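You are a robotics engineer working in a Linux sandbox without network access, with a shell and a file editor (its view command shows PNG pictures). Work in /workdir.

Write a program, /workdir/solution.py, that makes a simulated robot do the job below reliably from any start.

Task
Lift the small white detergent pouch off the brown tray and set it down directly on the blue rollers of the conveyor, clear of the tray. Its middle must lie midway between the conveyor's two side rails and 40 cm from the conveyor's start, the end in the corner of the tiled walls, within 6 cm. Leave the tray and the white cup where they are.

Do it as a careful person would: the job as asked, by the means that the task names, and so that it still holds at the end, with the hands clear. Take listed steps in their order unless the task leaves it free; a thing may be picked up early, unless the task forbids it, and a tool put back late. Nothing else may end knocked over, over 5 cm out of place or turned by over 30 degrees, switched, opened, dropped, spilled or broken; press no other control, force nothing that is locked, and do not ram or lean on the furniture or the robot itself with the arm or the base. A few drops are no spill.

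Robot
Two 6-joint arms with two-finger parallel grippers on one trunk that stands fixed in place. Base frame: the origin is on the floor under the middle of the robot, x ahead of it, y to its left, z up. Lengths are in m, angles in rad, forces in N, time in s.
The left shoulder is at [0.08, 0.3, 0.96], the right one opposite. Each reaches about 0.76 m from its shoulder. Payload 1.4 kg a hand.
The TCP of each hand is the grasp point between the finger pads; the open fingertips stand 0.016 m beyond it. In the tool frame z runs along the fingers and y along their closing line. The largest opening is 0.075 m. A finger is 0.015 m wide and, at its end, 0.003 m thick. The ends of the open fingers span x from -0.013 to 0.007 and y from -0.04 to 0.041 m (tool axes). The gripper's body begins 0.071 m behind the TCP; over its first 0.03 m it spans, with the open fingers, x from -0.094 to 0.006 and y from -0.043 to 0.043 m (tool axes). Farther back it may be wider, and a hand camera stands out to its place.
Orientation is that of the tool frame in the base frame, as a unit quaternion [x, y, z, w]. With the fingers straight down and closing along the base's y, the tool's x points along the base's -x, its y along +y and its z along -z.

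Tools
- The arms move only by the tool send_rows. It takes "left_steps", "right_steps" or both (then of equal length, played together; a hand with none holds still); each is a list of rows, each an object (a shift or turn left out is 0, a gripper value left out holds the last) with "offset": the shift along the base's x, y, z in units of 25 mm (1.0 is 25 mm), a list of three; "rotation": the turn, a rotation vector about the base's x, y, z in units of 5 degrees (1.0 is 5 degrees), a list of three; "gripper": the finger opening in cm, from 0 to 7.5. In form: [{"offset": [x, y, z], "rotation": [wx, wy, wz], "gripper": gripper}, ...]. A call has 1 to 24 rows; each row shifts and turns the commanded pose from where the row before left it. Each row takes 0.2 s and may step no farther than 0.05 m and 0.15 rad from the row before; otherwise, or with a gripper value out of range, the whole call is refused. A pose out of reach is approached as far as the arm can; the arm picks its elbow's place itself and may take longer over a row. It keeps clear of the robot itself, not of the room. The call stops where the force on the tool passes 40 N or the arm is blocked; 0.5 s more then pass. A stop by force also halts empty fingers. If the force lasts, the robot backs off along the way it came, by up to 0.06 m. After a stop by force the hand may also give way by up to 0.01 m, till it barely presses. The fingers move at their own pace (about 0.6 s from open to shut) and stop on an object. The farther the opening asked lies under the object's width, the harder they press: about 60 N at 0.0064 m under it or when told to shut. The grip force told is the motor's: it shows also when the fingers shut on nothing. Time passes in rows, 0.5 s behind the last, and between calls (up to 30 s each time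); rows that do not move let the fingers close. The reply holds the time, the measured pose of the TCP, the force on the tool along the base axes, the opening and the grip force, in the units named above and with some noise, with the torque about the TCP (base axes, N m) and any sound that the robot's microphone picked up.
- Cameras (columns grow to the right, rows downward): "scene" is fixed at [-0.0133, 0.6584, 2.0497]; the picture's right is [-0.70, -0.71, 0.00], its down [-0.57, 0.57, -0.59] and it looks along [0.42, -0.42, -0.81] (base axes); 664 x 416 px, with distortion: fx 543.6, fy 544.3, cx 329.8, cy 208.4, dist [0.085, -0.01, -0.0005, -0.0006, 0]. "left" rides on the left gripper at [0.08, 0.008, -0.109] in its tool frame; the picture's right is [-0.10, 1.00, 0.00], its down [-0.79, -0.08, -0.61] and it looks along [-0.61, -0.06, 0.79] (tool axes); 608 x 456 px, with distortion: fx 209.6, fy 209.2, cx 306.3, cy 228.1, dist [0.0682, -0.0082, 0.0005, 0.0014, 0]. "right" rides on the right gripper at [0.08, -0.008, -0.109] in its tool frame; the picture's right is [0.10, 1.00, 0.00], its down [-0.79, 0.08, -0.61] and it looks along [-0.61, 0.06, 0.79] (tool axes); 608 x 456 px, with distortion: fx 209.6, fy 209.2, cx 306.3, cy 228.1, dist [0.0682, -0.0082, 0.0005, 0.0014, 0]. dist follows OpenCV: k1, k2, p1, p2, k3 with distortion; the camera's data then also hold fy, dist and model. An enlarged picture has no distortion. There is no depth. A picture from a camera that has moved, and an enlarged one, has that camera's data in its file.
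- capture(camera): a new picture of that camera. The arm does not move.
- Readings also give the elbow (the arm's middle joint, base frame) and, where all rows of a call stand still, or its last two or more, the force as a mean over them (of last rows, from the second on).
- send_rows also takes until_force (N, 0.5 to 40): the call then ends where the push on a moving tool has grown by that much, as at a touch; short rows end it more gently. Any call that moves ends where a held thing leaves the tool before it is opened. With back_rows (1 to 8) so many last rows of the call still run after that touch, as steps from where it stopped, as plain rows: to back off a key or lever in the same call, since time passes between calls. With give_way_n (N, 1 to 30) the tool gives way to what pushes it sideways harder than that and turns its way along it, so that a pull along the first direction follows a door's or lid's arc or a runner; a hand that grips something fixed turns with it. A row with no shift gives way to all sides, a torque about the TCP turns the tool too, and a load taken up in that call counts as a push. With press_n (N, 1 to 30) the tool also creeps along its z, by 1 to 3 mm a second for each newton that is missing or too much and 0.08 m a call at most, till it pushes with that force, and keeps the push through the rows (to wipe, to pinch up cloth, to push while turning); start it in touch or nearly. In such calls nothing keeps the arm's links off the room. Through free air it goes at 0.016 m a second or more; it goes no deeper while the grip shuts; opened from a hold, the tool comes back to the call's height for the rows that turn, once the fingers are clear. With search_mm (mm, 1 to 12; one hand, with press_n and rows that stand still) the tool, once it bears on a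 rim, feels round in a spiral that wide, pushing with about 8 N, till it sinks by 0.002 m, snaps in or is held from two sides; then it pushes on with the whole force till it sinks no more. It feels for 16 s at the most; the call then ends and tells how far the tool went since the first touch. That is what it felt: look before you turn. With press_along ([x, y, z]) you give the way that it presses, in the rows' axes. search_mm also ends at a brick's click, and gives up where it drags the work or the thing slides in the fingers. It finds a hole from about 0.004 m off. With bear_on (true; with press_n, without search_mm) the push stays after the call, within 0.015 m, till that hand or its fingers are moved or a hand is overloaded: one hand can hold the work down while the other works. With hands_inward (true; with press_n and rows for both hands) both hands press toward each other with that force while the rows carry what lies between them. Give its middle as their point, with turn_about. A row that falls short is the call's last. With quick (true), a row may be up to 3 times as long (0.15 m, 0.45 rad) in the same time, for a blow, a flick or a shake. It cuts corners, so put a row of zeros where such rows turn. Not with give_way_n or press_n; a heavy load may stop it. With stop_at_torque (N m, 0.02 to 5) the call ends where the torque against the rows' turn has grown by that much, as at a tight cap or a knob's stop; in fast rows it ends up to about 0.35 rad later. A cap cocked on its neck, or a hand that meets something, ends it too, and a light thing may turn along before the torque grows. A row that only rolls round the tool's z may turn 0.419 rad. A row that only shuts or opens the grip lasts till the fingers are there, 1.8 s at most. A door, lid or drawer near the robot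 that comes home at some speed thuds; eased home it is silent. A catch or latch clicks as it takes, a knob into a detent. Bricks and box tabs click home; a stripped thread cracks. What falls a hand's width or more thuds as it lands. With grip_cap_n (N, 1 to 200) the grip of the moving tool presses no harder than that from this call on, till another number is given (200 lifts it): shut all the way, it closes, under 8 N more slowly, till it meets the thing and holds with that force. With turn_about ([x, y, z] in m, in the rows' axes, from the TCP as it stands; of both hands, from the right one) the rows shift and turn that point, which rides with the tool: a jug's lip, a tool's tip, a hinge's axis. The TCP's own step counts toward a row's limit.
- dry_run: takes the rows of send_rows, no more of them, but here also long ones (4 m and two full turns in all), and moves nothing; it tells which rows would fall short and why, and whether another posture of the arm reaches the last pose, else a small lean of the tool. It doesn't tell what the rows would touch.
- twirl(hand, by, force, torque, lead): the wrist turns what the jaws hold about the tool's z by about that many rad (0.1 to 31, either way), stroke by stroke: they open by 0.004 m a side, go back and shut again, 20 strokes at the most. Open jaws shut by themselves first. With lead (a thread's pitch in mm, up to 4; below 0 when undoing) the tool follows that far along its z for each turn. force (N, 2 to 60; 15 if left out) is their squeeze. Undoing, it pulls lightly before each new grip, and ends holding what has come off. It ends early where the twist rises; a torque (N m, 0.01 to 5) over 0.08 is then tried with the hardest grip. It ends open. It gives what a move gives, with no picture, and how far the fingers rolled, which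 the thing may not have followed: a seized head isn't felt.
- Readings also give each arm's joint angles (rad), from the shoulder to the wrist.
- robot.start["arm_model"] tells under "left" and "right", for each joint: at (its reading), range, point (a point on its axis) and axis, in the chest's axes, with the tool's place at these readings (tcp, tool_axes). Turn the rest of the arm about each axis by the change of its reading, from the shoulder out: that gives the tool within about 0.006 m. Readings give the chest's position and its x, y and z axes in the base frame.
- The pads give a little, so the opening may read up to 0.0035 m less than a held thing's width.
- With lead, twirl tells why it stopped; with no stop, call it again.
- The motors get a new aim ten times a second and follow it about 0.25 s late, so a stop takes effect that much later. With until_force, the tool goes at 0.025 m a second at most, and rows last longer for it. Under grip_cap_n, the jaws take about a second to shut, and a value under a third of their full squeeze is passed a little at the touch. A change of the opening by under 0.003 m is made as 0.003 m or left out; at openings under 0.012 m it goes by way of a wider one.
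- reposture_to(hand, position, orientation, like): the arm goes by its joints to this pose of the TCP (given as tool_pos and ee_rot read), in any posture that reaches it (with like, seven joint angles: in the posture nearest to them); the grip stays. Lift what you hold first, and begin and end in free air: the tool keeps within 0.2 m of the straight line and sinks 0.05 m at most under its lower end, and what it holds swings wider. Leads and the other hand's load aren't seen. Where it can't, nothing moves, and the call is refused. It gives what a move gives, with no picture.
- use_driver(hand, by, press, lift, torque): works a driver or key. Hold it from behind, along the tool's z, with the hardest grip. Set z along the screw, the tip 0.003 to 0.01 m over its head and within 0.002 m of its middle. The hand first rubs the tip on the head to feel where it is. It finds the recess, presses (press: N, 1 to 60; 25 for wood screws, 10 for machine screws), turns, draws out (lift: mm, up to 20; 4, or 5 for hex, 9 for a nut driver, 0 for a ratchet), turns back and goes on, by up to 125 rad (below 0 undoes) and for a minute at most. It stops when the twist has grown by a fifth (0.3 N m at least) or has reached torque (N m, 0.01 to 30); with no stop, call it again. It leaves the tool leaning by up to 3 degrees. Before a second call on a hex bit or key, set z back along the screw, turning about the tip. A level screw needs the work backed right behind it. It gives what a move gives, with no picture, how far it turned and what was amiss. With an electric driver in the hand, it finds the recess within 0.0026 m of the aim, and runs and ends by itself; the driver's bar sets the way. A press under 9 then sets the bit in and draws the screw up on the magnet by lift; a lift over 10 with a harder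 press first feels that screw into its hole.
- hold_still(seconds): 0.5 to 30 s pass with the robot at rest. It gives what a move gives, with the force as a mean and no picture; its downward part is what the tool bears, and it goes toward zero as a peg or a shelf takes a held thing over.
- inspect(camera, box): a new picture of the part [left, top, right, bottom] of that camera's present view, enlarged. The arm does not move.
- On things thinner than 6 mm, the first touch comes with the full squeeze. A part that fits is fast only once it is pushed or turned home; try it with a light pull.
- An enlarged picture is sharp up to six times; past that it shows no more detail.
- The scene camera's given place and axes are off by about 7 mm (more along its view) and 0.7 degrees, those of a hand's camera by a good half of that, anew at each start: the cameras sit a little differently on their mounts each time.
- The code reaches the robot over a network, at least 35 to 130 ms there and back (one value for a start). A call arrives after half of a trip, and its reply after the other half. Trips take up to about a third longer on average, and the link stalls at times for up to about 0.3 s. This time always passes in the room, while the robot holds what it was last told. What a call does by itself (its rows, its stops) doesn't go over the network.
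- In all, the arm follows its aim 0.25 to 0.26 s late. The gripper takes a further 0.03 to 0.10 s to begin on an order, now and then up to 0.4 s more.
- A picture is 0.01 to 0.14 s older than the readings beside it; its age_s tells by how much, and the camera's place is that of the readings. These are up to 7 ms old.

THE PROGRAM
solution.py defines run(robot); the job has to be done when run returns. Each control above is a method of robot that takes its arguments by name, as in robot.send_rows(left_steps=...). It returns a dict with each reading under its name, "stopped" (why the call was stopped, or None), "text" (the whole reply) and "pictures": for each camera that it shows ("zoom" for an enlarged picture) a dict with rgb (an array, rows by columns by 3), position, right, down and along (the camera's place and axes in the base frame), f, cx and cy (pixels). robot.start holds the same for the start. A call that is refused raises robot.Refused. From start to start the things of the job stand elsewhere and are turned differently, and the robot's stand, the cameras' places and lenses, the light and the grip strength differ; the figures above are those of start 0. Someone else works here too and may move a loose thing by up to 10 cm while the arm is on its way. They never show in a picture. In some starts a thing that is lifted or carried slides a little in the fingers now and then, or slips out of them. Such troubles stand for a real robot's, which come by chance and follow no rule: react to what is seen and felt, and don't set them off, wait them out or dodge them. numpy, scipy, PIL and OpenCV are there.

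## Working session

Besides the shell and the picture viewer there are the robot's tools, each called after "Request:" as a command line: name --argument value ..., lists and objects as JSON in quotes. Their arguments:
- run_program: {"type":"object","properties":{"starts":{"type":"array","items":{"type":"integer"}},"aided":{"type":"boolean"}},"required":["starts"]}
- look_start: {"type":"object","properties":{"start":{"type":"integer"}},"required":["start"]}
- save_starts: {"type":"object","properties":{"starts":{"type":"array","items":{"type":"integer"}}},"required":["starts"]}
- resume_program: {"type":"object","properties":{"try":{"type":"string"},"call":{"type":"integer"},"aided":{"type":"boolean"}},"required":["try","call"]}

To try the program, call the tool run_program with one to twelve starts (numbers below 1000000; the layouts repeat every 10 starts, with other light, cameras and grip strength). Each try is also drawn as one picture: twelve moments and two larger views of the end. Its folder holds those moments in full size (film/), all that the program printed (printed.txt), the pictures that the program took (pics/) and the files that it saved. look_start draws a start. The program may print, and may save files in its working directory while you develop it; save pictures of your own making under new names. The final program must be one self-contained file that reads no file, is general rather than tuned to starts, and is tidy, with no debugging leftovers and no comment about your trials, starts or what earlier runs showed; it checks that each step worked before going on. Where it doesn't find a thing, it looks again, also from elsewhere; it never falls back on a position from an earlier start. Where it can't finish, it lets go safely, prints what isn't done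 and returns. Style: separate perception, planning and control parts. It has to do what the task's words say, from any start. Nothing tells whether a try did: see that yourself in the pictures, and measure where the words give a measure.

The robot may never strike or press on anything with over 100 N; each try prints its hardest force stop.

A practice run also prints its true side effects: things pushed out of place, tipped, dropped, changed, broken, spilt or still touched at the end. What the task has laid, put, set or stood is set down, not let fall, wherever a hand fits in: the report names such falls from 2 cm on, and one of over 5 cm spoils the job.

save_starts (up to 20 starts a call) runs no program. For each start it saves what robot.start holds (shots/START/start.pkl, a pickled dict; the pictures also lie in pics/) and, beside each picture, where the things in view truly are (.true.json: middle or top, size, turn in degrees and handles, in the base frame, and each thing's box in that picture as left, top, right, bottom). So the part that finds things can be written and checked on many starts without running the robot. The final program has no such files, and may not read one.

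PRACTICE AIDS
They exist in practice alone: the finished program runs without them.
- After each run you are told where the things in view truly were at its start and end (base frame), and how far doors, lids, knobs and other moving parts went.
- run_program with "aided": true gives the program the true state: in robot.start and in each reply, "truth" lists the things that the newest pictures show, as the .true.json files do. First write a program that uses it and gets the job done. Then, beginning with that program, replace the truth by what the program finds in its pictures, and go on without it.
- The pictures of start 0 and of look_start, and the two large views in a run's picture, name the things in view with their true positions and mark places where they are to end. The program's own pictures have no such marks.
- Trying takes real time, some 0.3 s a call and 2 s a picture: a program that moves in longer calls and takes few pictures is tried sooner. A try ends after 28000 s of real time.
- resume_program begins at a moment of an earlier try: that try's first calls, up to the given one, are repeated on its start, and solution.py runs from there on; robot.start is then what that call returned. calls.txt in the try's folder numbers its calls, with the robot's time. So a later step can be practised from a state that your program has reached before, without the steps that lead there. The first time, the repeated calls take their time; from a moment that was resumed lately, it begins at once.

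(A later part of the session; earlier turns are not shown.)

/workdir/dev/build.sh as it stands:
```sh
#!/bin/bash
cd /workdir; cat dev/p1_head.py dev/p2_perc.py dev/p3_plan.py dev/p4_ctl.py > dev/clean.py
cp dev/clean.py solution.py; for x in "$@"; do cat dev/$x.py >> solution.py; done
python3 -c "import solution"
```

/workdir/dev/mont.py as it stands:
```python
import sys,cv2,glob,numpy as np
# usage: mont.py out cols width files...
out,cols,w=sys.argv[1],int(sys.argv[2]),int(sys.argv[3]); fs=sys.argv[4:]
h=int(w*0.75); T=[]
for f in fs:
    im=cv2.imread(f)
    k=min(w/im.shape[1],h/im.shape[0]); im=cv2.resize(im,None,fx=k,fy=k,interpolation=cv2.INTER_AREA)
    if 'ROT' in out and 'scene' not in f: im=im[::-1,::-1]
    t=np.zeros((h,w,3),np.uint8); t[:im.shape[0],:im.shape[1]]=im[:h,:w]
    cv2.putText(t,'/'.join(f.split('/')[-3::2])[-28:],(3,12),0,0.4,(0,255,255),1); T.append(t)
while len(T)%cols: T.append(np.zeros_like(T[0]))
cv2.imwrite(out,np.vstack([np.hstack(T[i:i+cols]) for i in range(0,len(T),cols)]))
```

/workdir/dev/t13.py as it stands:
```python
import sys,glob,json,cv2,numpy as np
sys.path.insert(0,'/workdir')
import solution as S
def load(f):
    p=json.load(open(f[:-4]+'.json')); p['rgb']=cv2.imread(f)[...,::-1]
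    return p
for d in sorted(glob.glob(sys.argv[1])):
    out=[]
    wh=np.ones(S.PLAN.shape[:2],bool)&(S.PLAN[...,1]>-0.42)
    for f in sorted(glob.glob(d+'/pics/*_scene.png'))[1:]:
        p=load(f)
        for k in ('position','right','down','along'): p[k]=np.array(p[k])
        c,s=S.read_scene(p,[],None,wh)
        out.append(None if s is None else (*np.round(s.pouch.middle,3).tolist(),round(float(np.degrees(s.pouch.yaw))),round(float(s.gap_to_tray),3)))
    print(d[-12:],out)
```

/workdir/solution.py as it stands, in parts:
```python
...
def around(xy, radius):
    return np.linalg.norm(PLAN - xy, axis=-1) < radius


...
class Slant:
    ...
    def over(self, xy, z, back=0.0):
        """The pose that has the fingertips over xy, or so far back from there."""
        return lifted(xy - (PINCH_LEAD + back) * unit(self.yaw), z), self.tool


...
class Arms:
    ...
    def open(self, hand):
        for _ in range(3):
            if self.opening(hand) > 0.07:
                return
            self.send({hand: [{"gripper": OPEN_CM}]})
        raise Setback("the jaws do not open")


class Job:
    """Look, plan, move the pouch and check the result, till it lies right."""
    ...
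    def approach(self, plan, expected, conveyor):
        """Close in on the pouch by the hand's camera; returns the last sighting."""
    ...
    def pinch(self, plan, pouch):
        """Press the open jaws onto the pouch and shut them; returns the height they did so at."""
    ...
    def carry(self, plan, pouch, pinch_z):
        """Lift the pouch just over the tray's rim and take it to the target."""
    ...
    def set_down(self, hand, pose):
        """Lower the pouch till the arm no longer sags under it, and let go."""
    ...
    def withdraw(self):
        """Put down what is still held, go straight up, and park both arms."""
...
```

View /tmp/end.png

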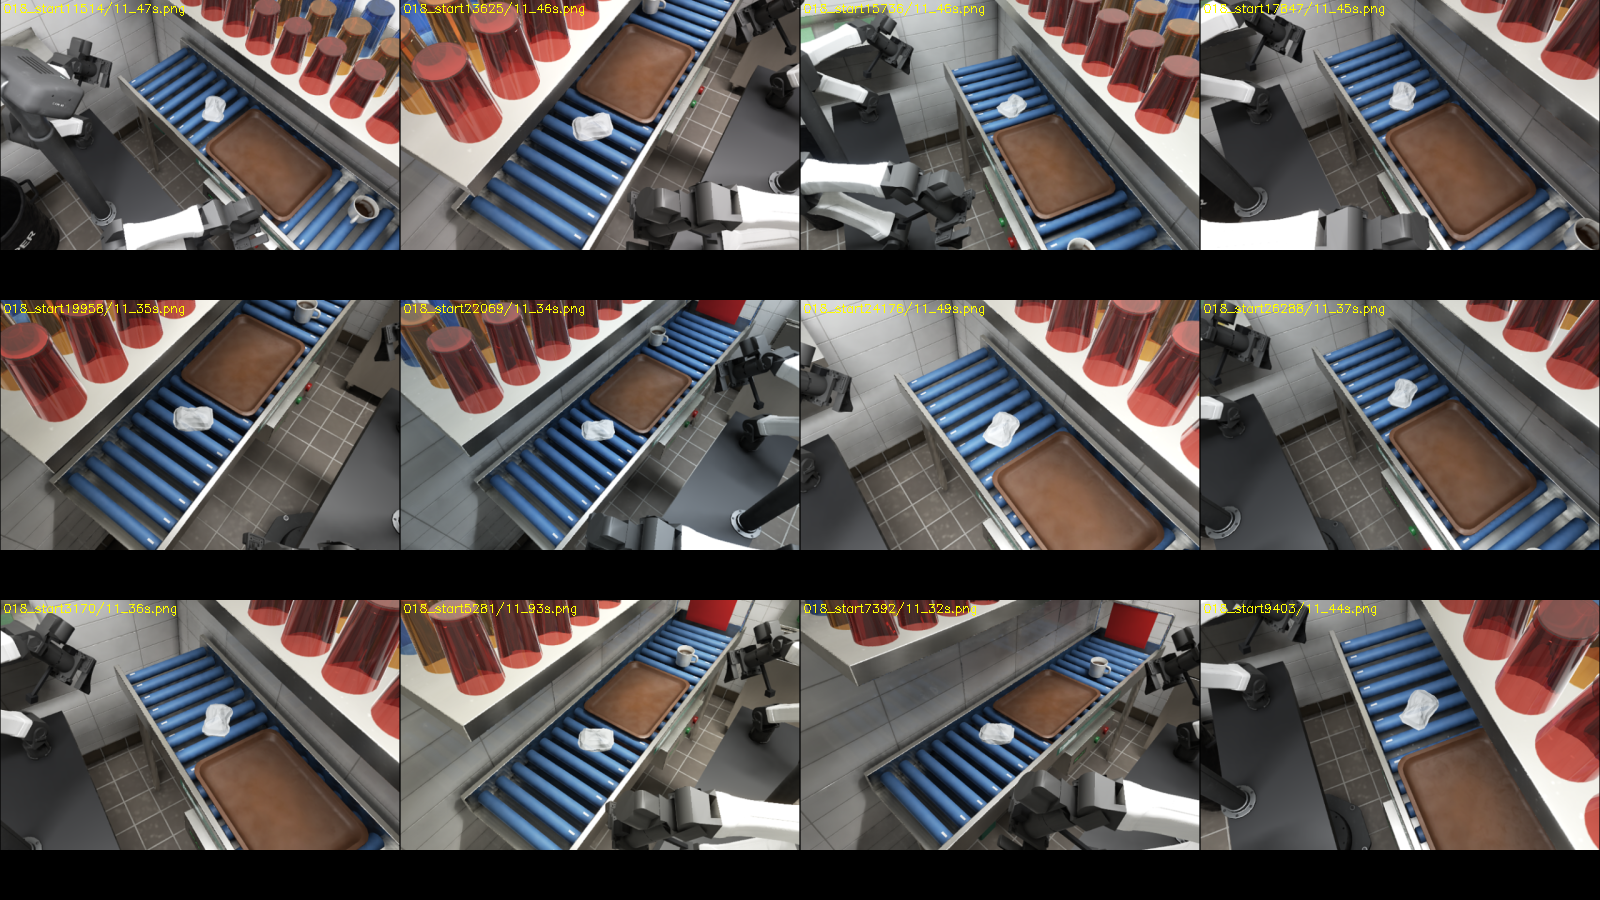

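```bash
cd /workdir && cp solution.py dev/final_017.py && cat > dev/moved.py <<'EOF'


def run(robot):
    true = [t for t in robot.start["truth"] if "pouch" in t["name"]][0]["middle"]
    key = (round(true[0], 2), round(true[1], 2))
    shift = np.array({(0.58, -0.15): (0.07, -0.07), (0.53, -0.15): (-0.085, -0.05), (0.53, -0.2): (0.0, -0.10),
                      (0.53, -0.1): (-0.04, 0.075), (0.63, -0.15): (0.08, 0.05)}[key])
    rig = Job(robot)
    rig.withdraw()
    stale = rig.survey()
    plan = rig.plan({"right": rig.arms.models["right"]}, stale.pouch, shift, stale.conveyor)
    pouch = rig.approach(plan, stale.pouch, stale.conveyor)
    plan = rig.plan({"right": rig.arms.models["right"]}, pouch, shift, stale.conveyor)
    z = rig.pinch(plan, pouch)
    rig.carry(plan, pouch, z)
    rig.set_down("right", plan.place.over(plan.target, z))
    rig.withdraw()
    now = rig.survey()
    print("rig moved the pouch by", np.round(now.pouch.middle - stale.pouch.middle, 3), "yaw", round(np.degrees(now.pouch.yaw)))
    job = Job(robot)
    job.arms = rig.arms
    fresh, first = job.survey, [stale]

    def survey():
        if first:
            job.whereabouts |= around(stale.pouch.middle, 0.14)
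            return first.pop()
        return fresh()
    job.survey = survey
    job.run()
EOF
dev/build.sh moved; f=$(ls shots/0/*.true.json shots/0/pics/*.true.json 2>/dev/null | head -1); python3 -c "
import json,sys
d=json.load(open('$f')); print(type(d)); print(str(d)[:400])"; grep -n "truth" dev/harness.py | head
```

```text
<class 'dict'>
{'time_s': 0.0, 'things': [{'name': 'small detergent pouch', 'centre': [0.58, -0.151, 0.899], 'size': [0.133, 0.095, 0.052], 'yaw': -180.0, 'tilt': 0, 'foot_top_z': [0.873, 0.925], 'box': [-20, 401, 33, 472]}, {'name': 'start of the tray conveyor', 'top': [0.585, 0.22, 0.87], 'size': [0.52, 0.344], 'yaw': -90.0}, {'name': 'conveyor start button', 'centre': [0.354, -0.29, 0.735], 'handles': [[0.348
16:                if 'truth' in o and o['right_finger_force']>3 and len(kw.get('right_steps',[]))>1:
17:                    t=[x for x in s.r.capture(camera='right')['truth'] if 'pouch' in x['name']]; _log('      held',t and t[0]['centre'])
23:                t=[x for x in o.get('truth',[]) if 'pouch' in x['name']]
25:                with open('caps.jsonl','a') as fl: print(_json.dumps(dict(n=s.n,cam=kw['camera'],truth=o.get('truth'),joints={h:s.last[h+'_joint angles'] for h in HANDS})),file=fl)
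```

```bash
cd /workdir && sed -i 's/\[0\]\["middle"\]/[0]["centre"]/' dev/moved.py && dev/build.sh moved && tail -32 solution.py | head -6
```

```text
def run(robot):
    Job(robot).run()


def run(robot):
    true = [t for t in robot.start["truth"] if "pouch" in t["name"]][0]["centre"]
```

Request:
run_program --starts '[190,301,303,305,306]' --aided true

```text
start 190: the program ran to its end; ended at 184 s after 101 calls; force stops 0; side effects: none; picture: runs/019_start190/film.png
truly, at the start (base frame, m): small detergent pouch middle [0.58, -0.151, 0.899], turned -180.0 degrees; start of the tray conveyor top [0.585, 0.22, 0.87], turned -90.0 degrees; conveyor start button middle [0.354, -0.29, 0.735], slid to -0.0 (shut 0.0, open 0.004); conveyor stop button middle [0.354, -0.37, 0.735], slid to -0.0 (shut 0.0, open 0.004); conveyor roller 12 middle [0.585, -0.278, 0.849], turned to 0.0 degrees (shut 0.0, open 360.0); conveyor roller 4 middle [0.585, 0.266, 0.849], turned to 0.0 degrees (shut 0.0, open 360.0); conveyor roller 3 middle [0.585, 0.334, 0.849], turned to 0.0 degrees (shut 0.0, open 360.0); conveyor roller 13 middle [0.585, -0.346, 0.849], turned to 0.0 degrees (shut 0.0, open 360.0); canteen tray middle [0.58, -0.21, 0.88], turned -90.0 degrees; conveyor roller 11 middle [0.585, -0.21, 0.849], turned to 0.0 degrees (shut 0.0, open 360.0); conveyor roller 5 middle [0.585, 0.198, 0.849], turned to 0.0 degrees (shut 0.0, open 360.0); conveyor roller 2 middle [0.585, 0.402, 0.849], turned to 0.0 degrees (shut 0.0, open 360.0); conveyor roller 14 middle [0.585, -0.414, 0.849], turned to 0.0 degrees (shut 0.0, open 360.0); conveyor roller 10 middle [0.585, -0.142, 0.849], turned to 0.0 degrees (shut 0.0, open 360.0); coffee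 cup middle [0.495, -0.55, 0.905], turned -180.0 degrees; conveyor roller 6 middle [0.585, 0.13, 0.849], turned to 0.0 degrees (shut 0.0, open 360.0)
truly, at the end (base frame, m): small detergent pouch middle [0.574, 0.105, 0.894]; start of the tray conveyor top [0.585, 0.22, 0.87], turned -90.0 degrees; conveyor stop button middle [0.354, -0.37, 0.735], slid to -0.0 (shut 0.0, open 0.004); conveyor start button middle [0.354, -0.29, 0.735], slid to -0.0 (shut 0.0, open 0.004); coffee cup middle [0.495, -0.55, 0.905], turned -180.0 degrees; conveyor roller 2 middle [0.585, 0.402, 0.849], turned to 0.0 degrees (shut 0.0, open 360.0); conveyor roller 3 middle [0.585, 0.334, 0.849], turned to 0.0 degrees (shut 0.0, open 360.0); conveyor roller 14 middle [0.585, -0.414, 0.849], turned to 0.0 degrees (shut 0.0, open 360.0); conveyor roller 1 middle [0.585, 0.47, 0.849], turned to 0.0 degrees (shut 0.0, open 360.0); conveyor roller 13 middle [0.585, -0.346, 0.849], turned to -15.0 degrees (shut 0.0, open 360.0); conveyor roller 4 middle [0.585, 0.266, 0.849], turned to 0.0 degrees (shut 0.0, open 360.0); conveyor roller 15 middle [0.585, -0.482, 0.849], turned to 0.0 degrees (shut 0.0, open 360.0); conveyor roller 12 middle [0.585, -0.278, 0.849], turned to -15.0 degrees (shut 0.0, open 360.0); conveyor roller 16 middle [0.585, -0.55, 0.849], turned to -0.0 degrees (shut 0.0, open 360.0); conveyor roller 5 middle [0.585, 0.198, 0.849], turned to 0.0 degrees (shut 0.0, open 360.0); canteen tray middle [0.583, -0.205, 0.879], turned -90.0 degrees
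truly, parts that move: conveyor start button slides from 0 (shut) to 4 (open) mm: -0 at the start, -0 to -0 on the way, -0 at the end; conveyor stop button slides from 0 (shut) to 4 (open) mm: -0 at the start, -0 to -0 on the way, -0 at the end; conveyor roller 12 turns from 0 (shut) to 360 (open) degrees: 0 at the start, -15 to 0 on the way, -15 at the end; conveyor roller 4 turns from 0 (shut) to 360 (open) degrees: 0 at the start, 0 to 0 on the way, 0 at the end; conveyor roller 3 turns from 0 (shut) to 360 (open) degrees: 0 at the start, 0 to 0 on the way, 0 at the end; conveyor roller 13 turns from 0 (shut) to 360 (open) degrees: 0 at the start, -15 to 0 on the way, -15 at the end; conveyor roller 11 turns from 0 (shut) to 360 (open) degrees: 0 at the start, -15.2 to 0 on the way, -15 at the end; conveyor roller 5 turns from 0 (shut) to 360 (open) degrees: 0 at the start, 0 to 0 on the way, 0 at the end
rig moved the pouch by [ 0.093 -0.082] yaw -4
Looking again: the pouch is not where it was seen.
Done: the pouch lies 3.6 cm from its goal, clear of the tray.

start 301: the program ran to its end; ended at 139 s after 81 calls; force stops 0; side effects: none; picture: runs/019_start301/film.png
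truly, at the start (base frame, m): small detergent pouch middle [0.53, -0.151, 0.899], turned -180.0 degrees; start of the tray conveyor top [0.535, 0.22, 0.87], turned -90.0 degrees; conveyor start button middle [0.304, -0.29, 0.735], slid to -0.0 (shut 0.0, open 0.004); conveyor stop button middle [0.304, -0.37, 0.735], slid to -0.0 (shut 0.0, open 0.004); canteen tray middle [0.53, -0.21, 0.88], turned -90.0 degrees; conveyor roller 4 middle [0.535, 0.266, 0.849], turned to 0.0 degrees (shut 0.0, open 360.0); conveyor roller 3 middle [0.535, 0.334, 0.849], turned to 0.0 degrees (shut 0.0, open 360.0); conveyor roller 11 middle [0.535, -0.21, 0.849], turned to 0.0 degrees (shut 0.0, open 360.0); conveyor roller 12 middle [0.535, -0.278, 0.849], turned to 0.0 degrees (shut 0.0, open 360.0); conveyor roller 5 middle [0.535, 0.198, 0.849], turned to 0.0 degrees (shut 0.0, open 360.0); conveyor roller 2 middle [0.535, 0.402, 0.849], turned to 0.0 degrees (shut 0.0, open 360.0); conveyor roller 10 middle [0.535, -0.142, 0.849], turned to 0.0 degrees (shut 0.0, open 360.0); conveyor roller 13 middle [0.535, -0.346, 0.849], turned to 0.0 degrees (shut 0.0, open 360.0); conveyor roller 6 middle [0.535, 0.13, 0.849], turned to 0.0 degrees (shut 0.0, open 360.0); conveyor roller 1 middle [0.535, 0.47, 0.849], turned to 0.0 degrees (shut 0.0, open 360.0); conveyor roller 9 middle [0.535, -0.074, 0.849], turned to 0.0 degrees (shut 0.0, open 360.0)
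truly, at the end (base frame, m): small detergent pouch middle [0.53, 0.102, 0.895]; start of the tray conveyor top [0.535, 0.22, 0.87], turned -90.0 degrees; conveyor stop button middle [0.304, -0.37, 0.735], slid to -0.0 (shut 0.0, open 0.004); coffee cup middle [0.471, -0.55, 0.905], turned -180.0 degrees; tray sponge middle [0.07, 0.66, 1.066], turned 90.0 degrees; conveyor roller 14 middle [0.535, -0.414, 0.849], turned to 0.0 degrees (shut 0.0, open 360.0); conveyor roller 2 middle [0.535, 0.402, 0.849], turned to 0.0 degrees (shut 0.0, open 360.0); conveyor roller 13 middle [0.535, -0.346, 0.849], turned to -15.0 degrees (shut 0.0, open 360.0); conveyor roller 3 middle [0.535, 0.334, 0.849], turned to 0.0 degrees (shut 0.0, open 360.0); conveyor roller 15 middle [0.535, -0.482, 0.849], turned to 0.0 degrees (shut 0.0, open 360.0); conveyor roller 1 middle [0.535, 0.47, 0.849], turned to 0.0 degrees (shut 0.0, open 360.0); conveyor roller 12 middle [0.535, -0.278, 0.849], turned to -15.0 degrees (shut 0.0, open 360.0); conveyor roller 4 middle [0.535, 0.266, 0.849], turned to 0.0 degrees (shut 0.0, open 360.0); conveyor roller 16 middle [0.535, -0.55, 0.849], turned to -0.0 degrees (shut 0.0, open 360.0); canteen tray middle [0.532, -0.203, 0.879], turned -90.0 degrees; tray sponge middle [-0.04, 0.66, 1.066], turned 90.0 degrees
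truly, parts that move: conveyor start button slides from 0 (shut) to 4 (open) mm: -0 at the start, -0 to -0 on the way, -0 at the end; conveyor stop button slides from 0 (shut) to 4 (open) mm: -0 at the start, -0 to -0 on the way, -0 at the end; conveyor roller 4 turns from 0 (shut) to 360 (open) degrees: 0 at the start, 0 to 0 on the way, 0 at the end; conveyor roller 3 turns from 0 (shut) to 360 (open) degrees: 0 at the start, 0 to 0 on the way, 0 at the end; conveyor roller 11 turns from 0 (shut) to 360 (open) degrees: 0 at the start, -15 to 0 on the way, -15 at the end; conveyor roller 12 turns from 0 (shut) to 360 (open) degrees: 0 at the start, -15 to 0.1 on the way, -15 at the end; conveyor roller 5 turns from 0 (shut) to 360 (open) degrees: 0 at the start, 0 to 0 on the way, 0 at the end; conveyor roller 2 turns from 0 (shut) to 360 (open) degrees: 0 at the start, 0 to 0 on the way, 0 at the end
rig moved the pouch by [-0.104 -0.073] yaw -93
Looking again: the pouch is not where it was seen.
Looking again: the pouch is not where it was seen.
Looking again: the pouch is not where it was seen.
Looking again: the pouch is not where it was seen.
Done: the pouch lies 2.4 cm from its goal, clear of the tray.

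start 303: the program ran to its end; ended at 70 s after 40 calls; force stops 0; side effects: none; picture: runs/019_start303/film.png
truly, at the start (base frame, m): small detergent pouch middle [0.53, -0.201, 0.899], turned -180.0 degrees; start of the tray conveyor top [0.535, 0.17, 0.87], turned -90.0 degrees; conveyor start button middle [0.304, -0.34, 0.735], slid to -0.0 (shut 0.0, open 0.004); conveyor stop button middle [0.304, -0.42, 0.735], slid to -0.0 (shut 0.0, open 0.004); canteen tray middle [0.53, -0.26, 0.88], turned -90.0 degrees; conveyor roller 3 middle [0.535, 0.284, 0.849], turned to 0.0 degrees (shut 0.0, open 360.0); conveyor roller 12 middle [0.535, -0.328, 0.849], turned to 0.0 degrees (shut 0.0, open 360.0); conveyor roller 11 middle [0.535, -0.26, 0.849], turned to 0.0 degrees (shut 0.0, open 360.0); conveyor roller 2 middle [0.535, 0.352, 0.849], turned to 0.0 degrees (shut 0.0, open 360.0); conveyor roller 4 middle [0.535, 0.216, 0.849], turned to 0.0 degrees (shut 0.0, open 360.0); conveyor roller 13 middle [0.535, -0.396, 0.849], turned to 0.0 degrees (shut 0.0, open 360.0); conveyor roller 10 middle [0.535, -0.192, 0.849], turned to 0.0 degrees (shut 0.0, open 360.0); conveyor roller 1 middle [0.535, 0.42, 0.849], turned to 0.0 degrees (shut 0.0, open 360.0); conveyor roller 5 middle [0.535, 0.148, 0.849], turned to 0.0 degrees (shut 0.0, open 360.0); conveyor roller 14 middle [0.535, -0.464, 0.849], turned to 0.0 degrees (shut 0.0, open 360.0); conveyor roller 9 middle [0.535, -0.124, 0.849], turned to 0.0 degrees (shut 0.0, open 360.0)
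truly, at the end (base frame, m): small detergent pouch middle [0.536, 0.044, 0.895]; start of the tray conveyor top [0.535, 0.17, 0.87], turned -90.0 degrees; conveyor stop button middle [0.304, -0.42, 0.735], slid to -0.0 (shut 0.0, open 0.004); conveyor start button middle [0.304, -0.34, 0.735], slid to -0.0 (shut 0.0, open 0.004); conveyor roller 1 middle [0.535, 0.42, 0.849], turned to 0.0 degrees (shut 0.0, open 360.0); conveyor roller 2 middle [0.535, 0.352, 0.849], turned to 0.0 degrees (shut 0.0, open 360.0); conveyor roller 13 middle [0.535, -0.396, 0.849], turned to -15.0 degrees (shut 0.0, open 360.0); conveyor roller 14 middle [0.535, -0.464, 0.849], turned to 0.0 degrees (shut 0.0, open 360.0); conveyor roller 12 middle [0.535, -0.328, 0.849], turned to -15.0 degrees (shut 0.0, open 360.0); conveyor roller 3 middle [0.535, 0.284, 0.849], turned to 0.0 degrees (shut 0.0, open 360.0); canteen tray middle [0.534, -0.256, 0.879], turned -90.0 degrees; conveyor roller 15 middle [0.535, -0.532, 0.849], turned to 0.0 degrees (shut 0.0, open 360.0); conveyor roller 11 middle [0.535, -0.26, 0.849], turned to -15.0 degrees (shut 0.0, open 360.0); conveyor roller 4 middle [0.535, 0.216, 0.849], turned to 0.0 degrees (shut 0.0, open 360.0); conveyor roller 16 middle [0.535, -0.6, 0.849], turned to -0.0 degrees (shut 0.0, open 360.0); coffee cup middle [0.555, -0.6, 0.905], turned -180.0 degrees
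truly, parts that move: conveyor start button slides from 0 (shut) to 4 (open) mm: -0 at the start, -0 to -0 on the way, -0 at the end; conveyor stop button slides from 0 (shut) to 4 (open) mm: -0 at the start, -0 to -0 on the way, -0 at the end; conveyor roller 3 turns from 0 (shut) to 360 (open) degrees: 0 at the start, 0 to 0 on the way, 0 at the end; conveyor roller 12 turns from 0 (shut) to 360 (open) degrees: 0 at the start, -15 to 0.2 on the way, -15 at the end; conveyor roller 11 turns from 0 (shut) to 360 (open) degrees: 0 at the start, -15 to 0.2 on the way, -15 at the end; conveyor roller 2 turns from 0 (shut) to 360 (open) degrees: 0 at the start, 0 to 0 on the way, 0 at the end; conveyor roller 4 turns from 0 (shut) to 360 (open) degrees: 0 at the start, 0 to 0 on the way, 0 at the end; conveyor roller 13 turns from 0 (shut) to 360 (open) degrees: 0 at the start, -15 to 0.2 on the way, -15 at the end
rig moved the pouch by [-0.015 -0.105] yaw 1
Looking again: the pouch is not where it was seen.
Done: the pouch lies 2.2 cm from its goal, clear of the tray.

start 305: the program ran to its end; ended at 69 s after 41 calls; force stops 0; side effects: none; picture: runs/019_start305/film.png
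truly, at the start (base frame, m): small detergent pouch middle [0.53, -0.101, 0.899], turned -180.0 degrees; start of the tray conveyor top [0.535, 0.27, 0.87], turned -90.0 degrees; conveyor roller 4 middle [0.535, 0.316, 0.849], turned to 0.0 degrees (shut 0.0, open 360.0); conveyor roller 5 middle [0.535, 0.248, 0.849], turned to -2.0 degrees (shut 0.0, open 360.0); conveyor start button middle [0.304, -0.24, 0.735], slid to -0.0 (shut 0.0, open 0.004); conveyor roller 3 middle [0.535, 0.384, 0.849], turned to 0.0 degrees (shut 0.0, open 360.0); conveyor stop button middle [0.304, -0.32, 0.735], slid to -0.0 (shut 0.0, open 0.004); conveyor roller 6 middle [0.535, 0.18, 0.849], turned to 0.0 degrees (shut 0.0, open 360.0); conveyor roller 2 middle [0.535, 0.452, 0.849], turned to 0.0 degrees (shut 0.0, open 360.0); conveyor roller 7 middle [0.535, 0.112, 0.849], turned to 0.0 degrees (shut 0.0, open 360.0); conveyor roller 12 middle [0.535, -0.228, 0.849], turned to 0.0 degrees (shut 0.0, open 360.0); conveyor roller 13 middle [0.535, -0.296, 0.849], turned to 0.0 degrees (shut 0.0, open 360.0); canteen tray middle [0.53, -0.16, 0.88], turned -90.0 degrees; conveyor roller 11 middle [0.535, -0.16, 0.849], turned to 0.0 degrees (shut 0.0, open 360.0); conveyor roller 14 middle [0.535, -0.364, 0.849], turned to 0.0 degrees (shut 0.0, open 360.0); conveyor roller 1 middle [0.535, 0.52, 0.849], turned to 0.0 degrees (shut 0.0, open 360.0)
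truly, at the end (base frame, m): small detergent pouch middle [0.538, 0.152, 0.894]; start of the tray conveyor top [0.535, 0.27, 0.87], turned -90.0 degrees; conveyor stop button middle [0.304, -0.32, 0.735], slid to -0.0 (shut 0.0, open 0.004); conveyor start button middle [0.304, -0.24, 0.735], slid to -0.0 (shut 0.0, open 0.004); conveyor roller 14 middle [0.535, -0.364, 0.849], turned to 0.0 degrees (shut 0.0, open 360.0); conveyor roller 15 middle [0.535, -0.432, 0.849], turned to 0.0 degrees (shut 0.0, open 360.0); conveyor roller 3 middle [0.535, 0.384, 0.849], turned to 0.0 degrees (shut 0.0, open 360.0); conveyor roller 2 middle [0.535, 0.452, 0.849], turned to 0.0 degrees (shut 0.0, open 360.0); conveyor roller 13 middle [0.535, -0.296, 0.849], turned to -15.0 degrees (shut 0.0, open 360.0); conveyor roller 4 middle [0.535, 0.316, 0.849], turned to 0.0 degrees (shut 0.0, open 360.0); conveyor roller 16 middle [0.535, -0.5, 0.849], turned to -0.0 degrees (shut 0.0, open 360.0); conveyor roller 1 middle [0.535, 0.52, 0.849], turned to 0.0 degrees (shut 0.0, open 360.0); conveyor roller 5 middle [0.535, 0.248, 0.849], turned to -2.0 degrees (shut 0.0, open 360.0); conveyor roller 12 middle [0.535, -0.228, 0.849], turned to -15.0 degrees (shut 0.0, open 360.0); conveyor roller 17 middle [0.535, -0.568, 0.849], turned to 0.0 degrees (shut 0.0, open 360.0); canteen tray middle [0.532, -0.153, 0.879], turned -90.0 degrees
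truly, parts that move: conveyor roller 4 turns from 0 (shut) to 360 (open) degrees: 0 at the start, 0 to 0 on the way, 0 at the end; conveyor roller 5 turns from 0 (shut) to 360 (open) degrees: -2 at the start, -2 to -2 on the way, -2 at the end; conveyor start button slides from 0 (shut) to 4 (open) mm: -0 at the start, -0 to -0 on the way, -0 at the end; conveyor roller 3 turns from 0 (shut) to 360 (open) degrees: 0 at the start, 0 to 0 on the way, 0 at the end; conveyor stop button slides from 0 (shut) to 4 (open) mm: -0 at the start, -0 to -0 on the way, -0 at the end; conveyor roller 6 turns from 0 (shut) to 360 (open) degrees: 0 at the start, -36.7 to 0 on the way, -17.5 at the end; conveyor roller 2 turns from 0 (shut) to 360 (open) degrees: 0 at the start, 0 to 0 on the way, 0 at the end; conveyor roller 7 turns from 0 (shut) to 360 (open) degrees: 0 at the start, -55.2 to 0.3 on the way, -29.9 at the end
rig moved the pouch by [-0.04  0.07] yaw 24
Looking again: the pouch is not where it was seen.
Done: the pouch lies 2.2 cm from its goal, clear of the tray.

start 306: the program crashed; ended at 23 s after 14 calls; force stops 0; side effects: small detergent pouch was let fall 3 cm into its place; picture: runs/019_start306/film.png
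truly, at the start (base frame, m): small detergent pouch middle [0.63, -0.151, 0.899], turned -180.0 degrees; start of the tray conveyor top [0.635, 0.22, 0.87], turned -90.0 degrees; conveyor start button middle [0.404, -0.29, 0.735], slid to -0.0 (shut 0.0, open 0.004); conveyor stop button middle [0.404, -0.37, 0.735], slid to -0.0 (shut 0.0, open 0.004); conveyor roller 12 middle [0.635, -0.278, 0.849], turned to 0.0 degrees (shut 0.0, open 360.0); conveyor roller 3 middle [0.635, 0.334, 0.849], turned to 0.0 degrees (shut 0.0, open 360.0); conveyor roller 4 middle [0.635, 0.266, 0.849], turned to 0.0 degrees (shut 0.0, open 360.0); conveyor roller 13 middle [0.635, -0.346, 0.849], turned to 0.0 degrees (shut 0.0, open 360.0); canteen tray middle [0.63, -0.21, 0.88], turned -90.0 degrees; conveyor roller 11 middle [0.635, -0.21, 0.849], turned to 0.0 degrees (shut 0.0, open 360.0); conveyor roller 2 middle [0.635, 0.402, 0.849], turned to 0.0 degrees (shut 0.0, open 360.0); conveyor roller 5 middle [0.635, 0.198, 0.849], turned to 0.0 degrees (shut 0.0, open 360.0); conveyor roller 14 middle [0.635, -0.414, 0.849], turned to 0.0 degrees (shut 0.0, open 360.0); coffee cup middle [0.514, -0.55, 0.905], turned -180.0 degrees; conveyor roller 10 middle [0.635, -0.142, 0.849], turned to 0.0 degrees (shut 0.0, open 360.0); conveyor roller 1 middle [0.635, 0.47, 0.849], turned to 0.0 degrees (shut 0.0, open 360.0)
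truly, at the end (base frame, m): small detergent pouch middle [0.712, -0.098, 0.899]; start of the tray conveyor top [0.635, 0.22, 0.87], turned -90.0 degrees; conveyor roller 9 middle [0.635, -0.074, 0.849], turned to -15.0 degrees (shut 0.0, open 360.0); conveyor roller 10 middle [0.635, -0.142, 0.849], turned to -15.0 degrees (shut 0.0, open 360.0); canteen tray middle [0.63, -0.204, 0.879], turned -90.0 degrees; conveyor roller 8 middle [0.635, -0.006, 0.849], turned to 0.0 degrees (shut 0.0, open 360.0); conveyor roller 11 middle [0.635, -0.21, 0.849], turned to -15.0 degrees (shut 0.0, open 360.0); conveyor roller 7 middle [0.635, 0.062, 0.849], turned to 0.0 degrees (shut 0.0, open 360.0); conveyor roller 12 middle [0.635, -0.278, 0.849], turned to -15.0 degrees (shut 0.0, open 360.0); conveyor roller 6 middle [0.635, 0.13, 0.849], turned to 0.0 degrees (shut 0.0, open 360.0); conveyor roller 13 middle [0.635, -0.346, 0.849], turned to -15.0 degrees (shut 0.0, open 360.0); conveyor roller 5 middle [0.635, 0.198, 0.849], turned to 0.0 degrees (shut 0.0, open 360.0); conveyor roller 14 middle [0.635, -0.414, 0.849], turned to 0.0 degrees (shut 0.0, open 360.0); conveyor roller 4 middle [0.635, 0.266, 0.849], turned to 0.0 degrees (shut 0.0, open 360.0); conveyor roller 15 middle [0.635, -0.482, 0.849], turned to 0.0 degrees (shut 0.0, open 360.0); conveyor roller 2 middle [0.635, 0.402, 0.849], turned to 0.0 degrees (shut 0.0, open 360.0)
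truly, parts that move: conveyor start button slides from 0 (shut) to 4 (open) mm: -0 at the start, -0 to -0 on the way, -0 at the end; conveyor stop button slides from 0 (shut) to 4 (open) mm: -0 at the start, -0 to -0 on the way, -0 at the end; conveyor roller 12 turns from 0 (shut) to 360 (open) degrees: 0 at the start, -15 to 0 on the way, -15 at the end; conveyor roller 3 turns from 0 (shut) to 360 (open) degrees: 0 at the start, 0 to 0 on the way, 0 at the end; conveyor roller 4 turns from 0 (shut) to 360 (open) degrees: 0 at the start, 0 to 0 on the way, 0 at the end; conveyor roller 13 turns from 0 (shut) to 360 (open) degrees: 0 at the start, -15 to 0 on the way, -15 at the end; conveyor roller 11 turns from 0 (shut) to 360 (open) degrees: 0 at the start, -15 to 0 on the way, -15 at the end; conveyor roller 2 turns from 0 (shut) to 360 (open) degrees: 0 at the start, 0 to 0 on the way, 0 at the end
Traceback (most recent call last):
  File "solution.py", line 779, in run
    rig.carry(plan, pouch, z)
    ~~~~~~~~~^^^^^^^^^^^^^^^^
  File "solution.py", line 737, in carry
    self.arms.move({plan.hand: pose}, pace)
    ~~~~~~~~~~~~~~^^^^^^^^^^^^^^^^^^^^^^^^^
  File "solution.py", line 581, in move
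    self.send({hand: [{"offset": (share * shift / 0.025).tolist(),
    ~~~~~~~~~^^^^^^^^^^^^^^^^^^^^^^^^^^^^^^^^^^^^^^^^^^^^^^^^^^^^^
  File "solution.py", line 568, in send
    raise Setback(self.readings["stopped"])
<run_path>.Setback: stopped in row 4 (right hand): the held thing left the tool; the commanded pose is now the measured one
```

```bash
cd /workdir && cp dev/final_017.py solution.py && python3 dev/t13.py 'runs/019_start301'; ls runs/019_start301/pics | grep png | tr '\n' ' '; python3 dev/mont.py /tmp/ROT.png 5 380 $(ls runs/019_start301/pics/*.png | tail -n +4 | head -25)
```

```text
019_start301 [(0.502, -0.155, -1, -0.147), None, None, None, None, None, (0.504, 0.094, 31, 0.045)]
000_left.png 000_right.png 000_scene.png 003_scene.png 005_right.png 008_right.png 023_scene.png 025_left.png 029_left.png 034_right.png 037_scene.png 039_left.png 043_left.png 047_right.png 050_right.png 054_scene.png 056_right.png 058_right.png 062_scene.png 064_left.png 068_left.png 072_right.png 075_right.png 079_scene.png 081_right.png 083_right.png 101_scene.png 
```

View /tmp/ROT.png

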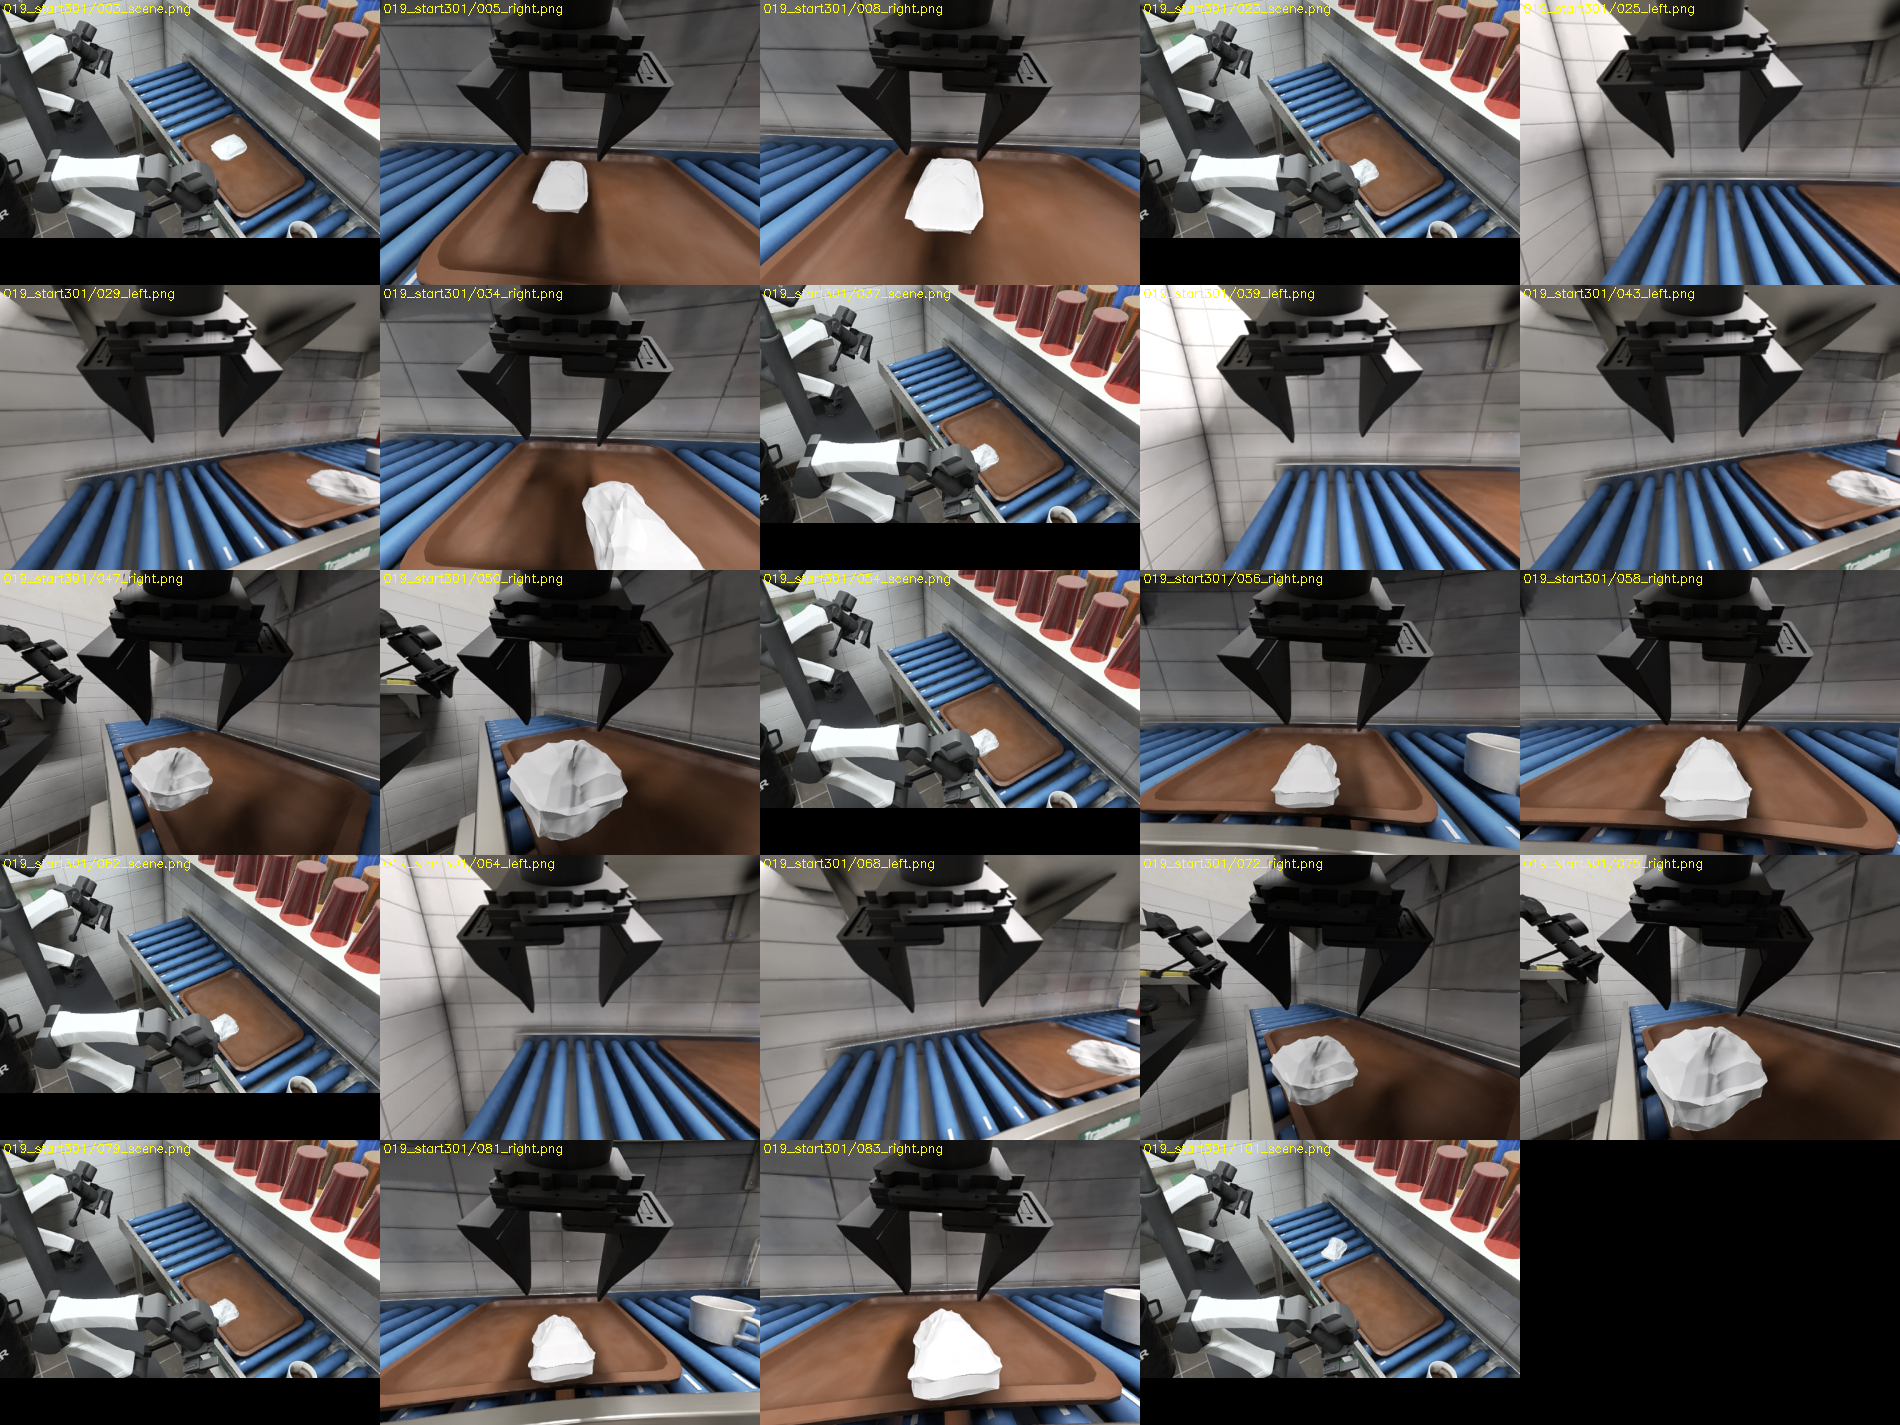

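```bash
cd /workdir && dev/build.sh && cmp solution.py runs/018_start3170/solution.py && echo same; grep -n -i -E "truth|open\(|aided|debug|trial|todo" solution.py; awk 'length>120' solution.py | wc -l; python3 -m pyflakes solution.py 2>&1 | head
```

```text
same
608:    def open(self, hand):
747:        self.arms.open(hand)
755:            self.arms.open(hand)
0
python3.13: No module named pyflakes
```

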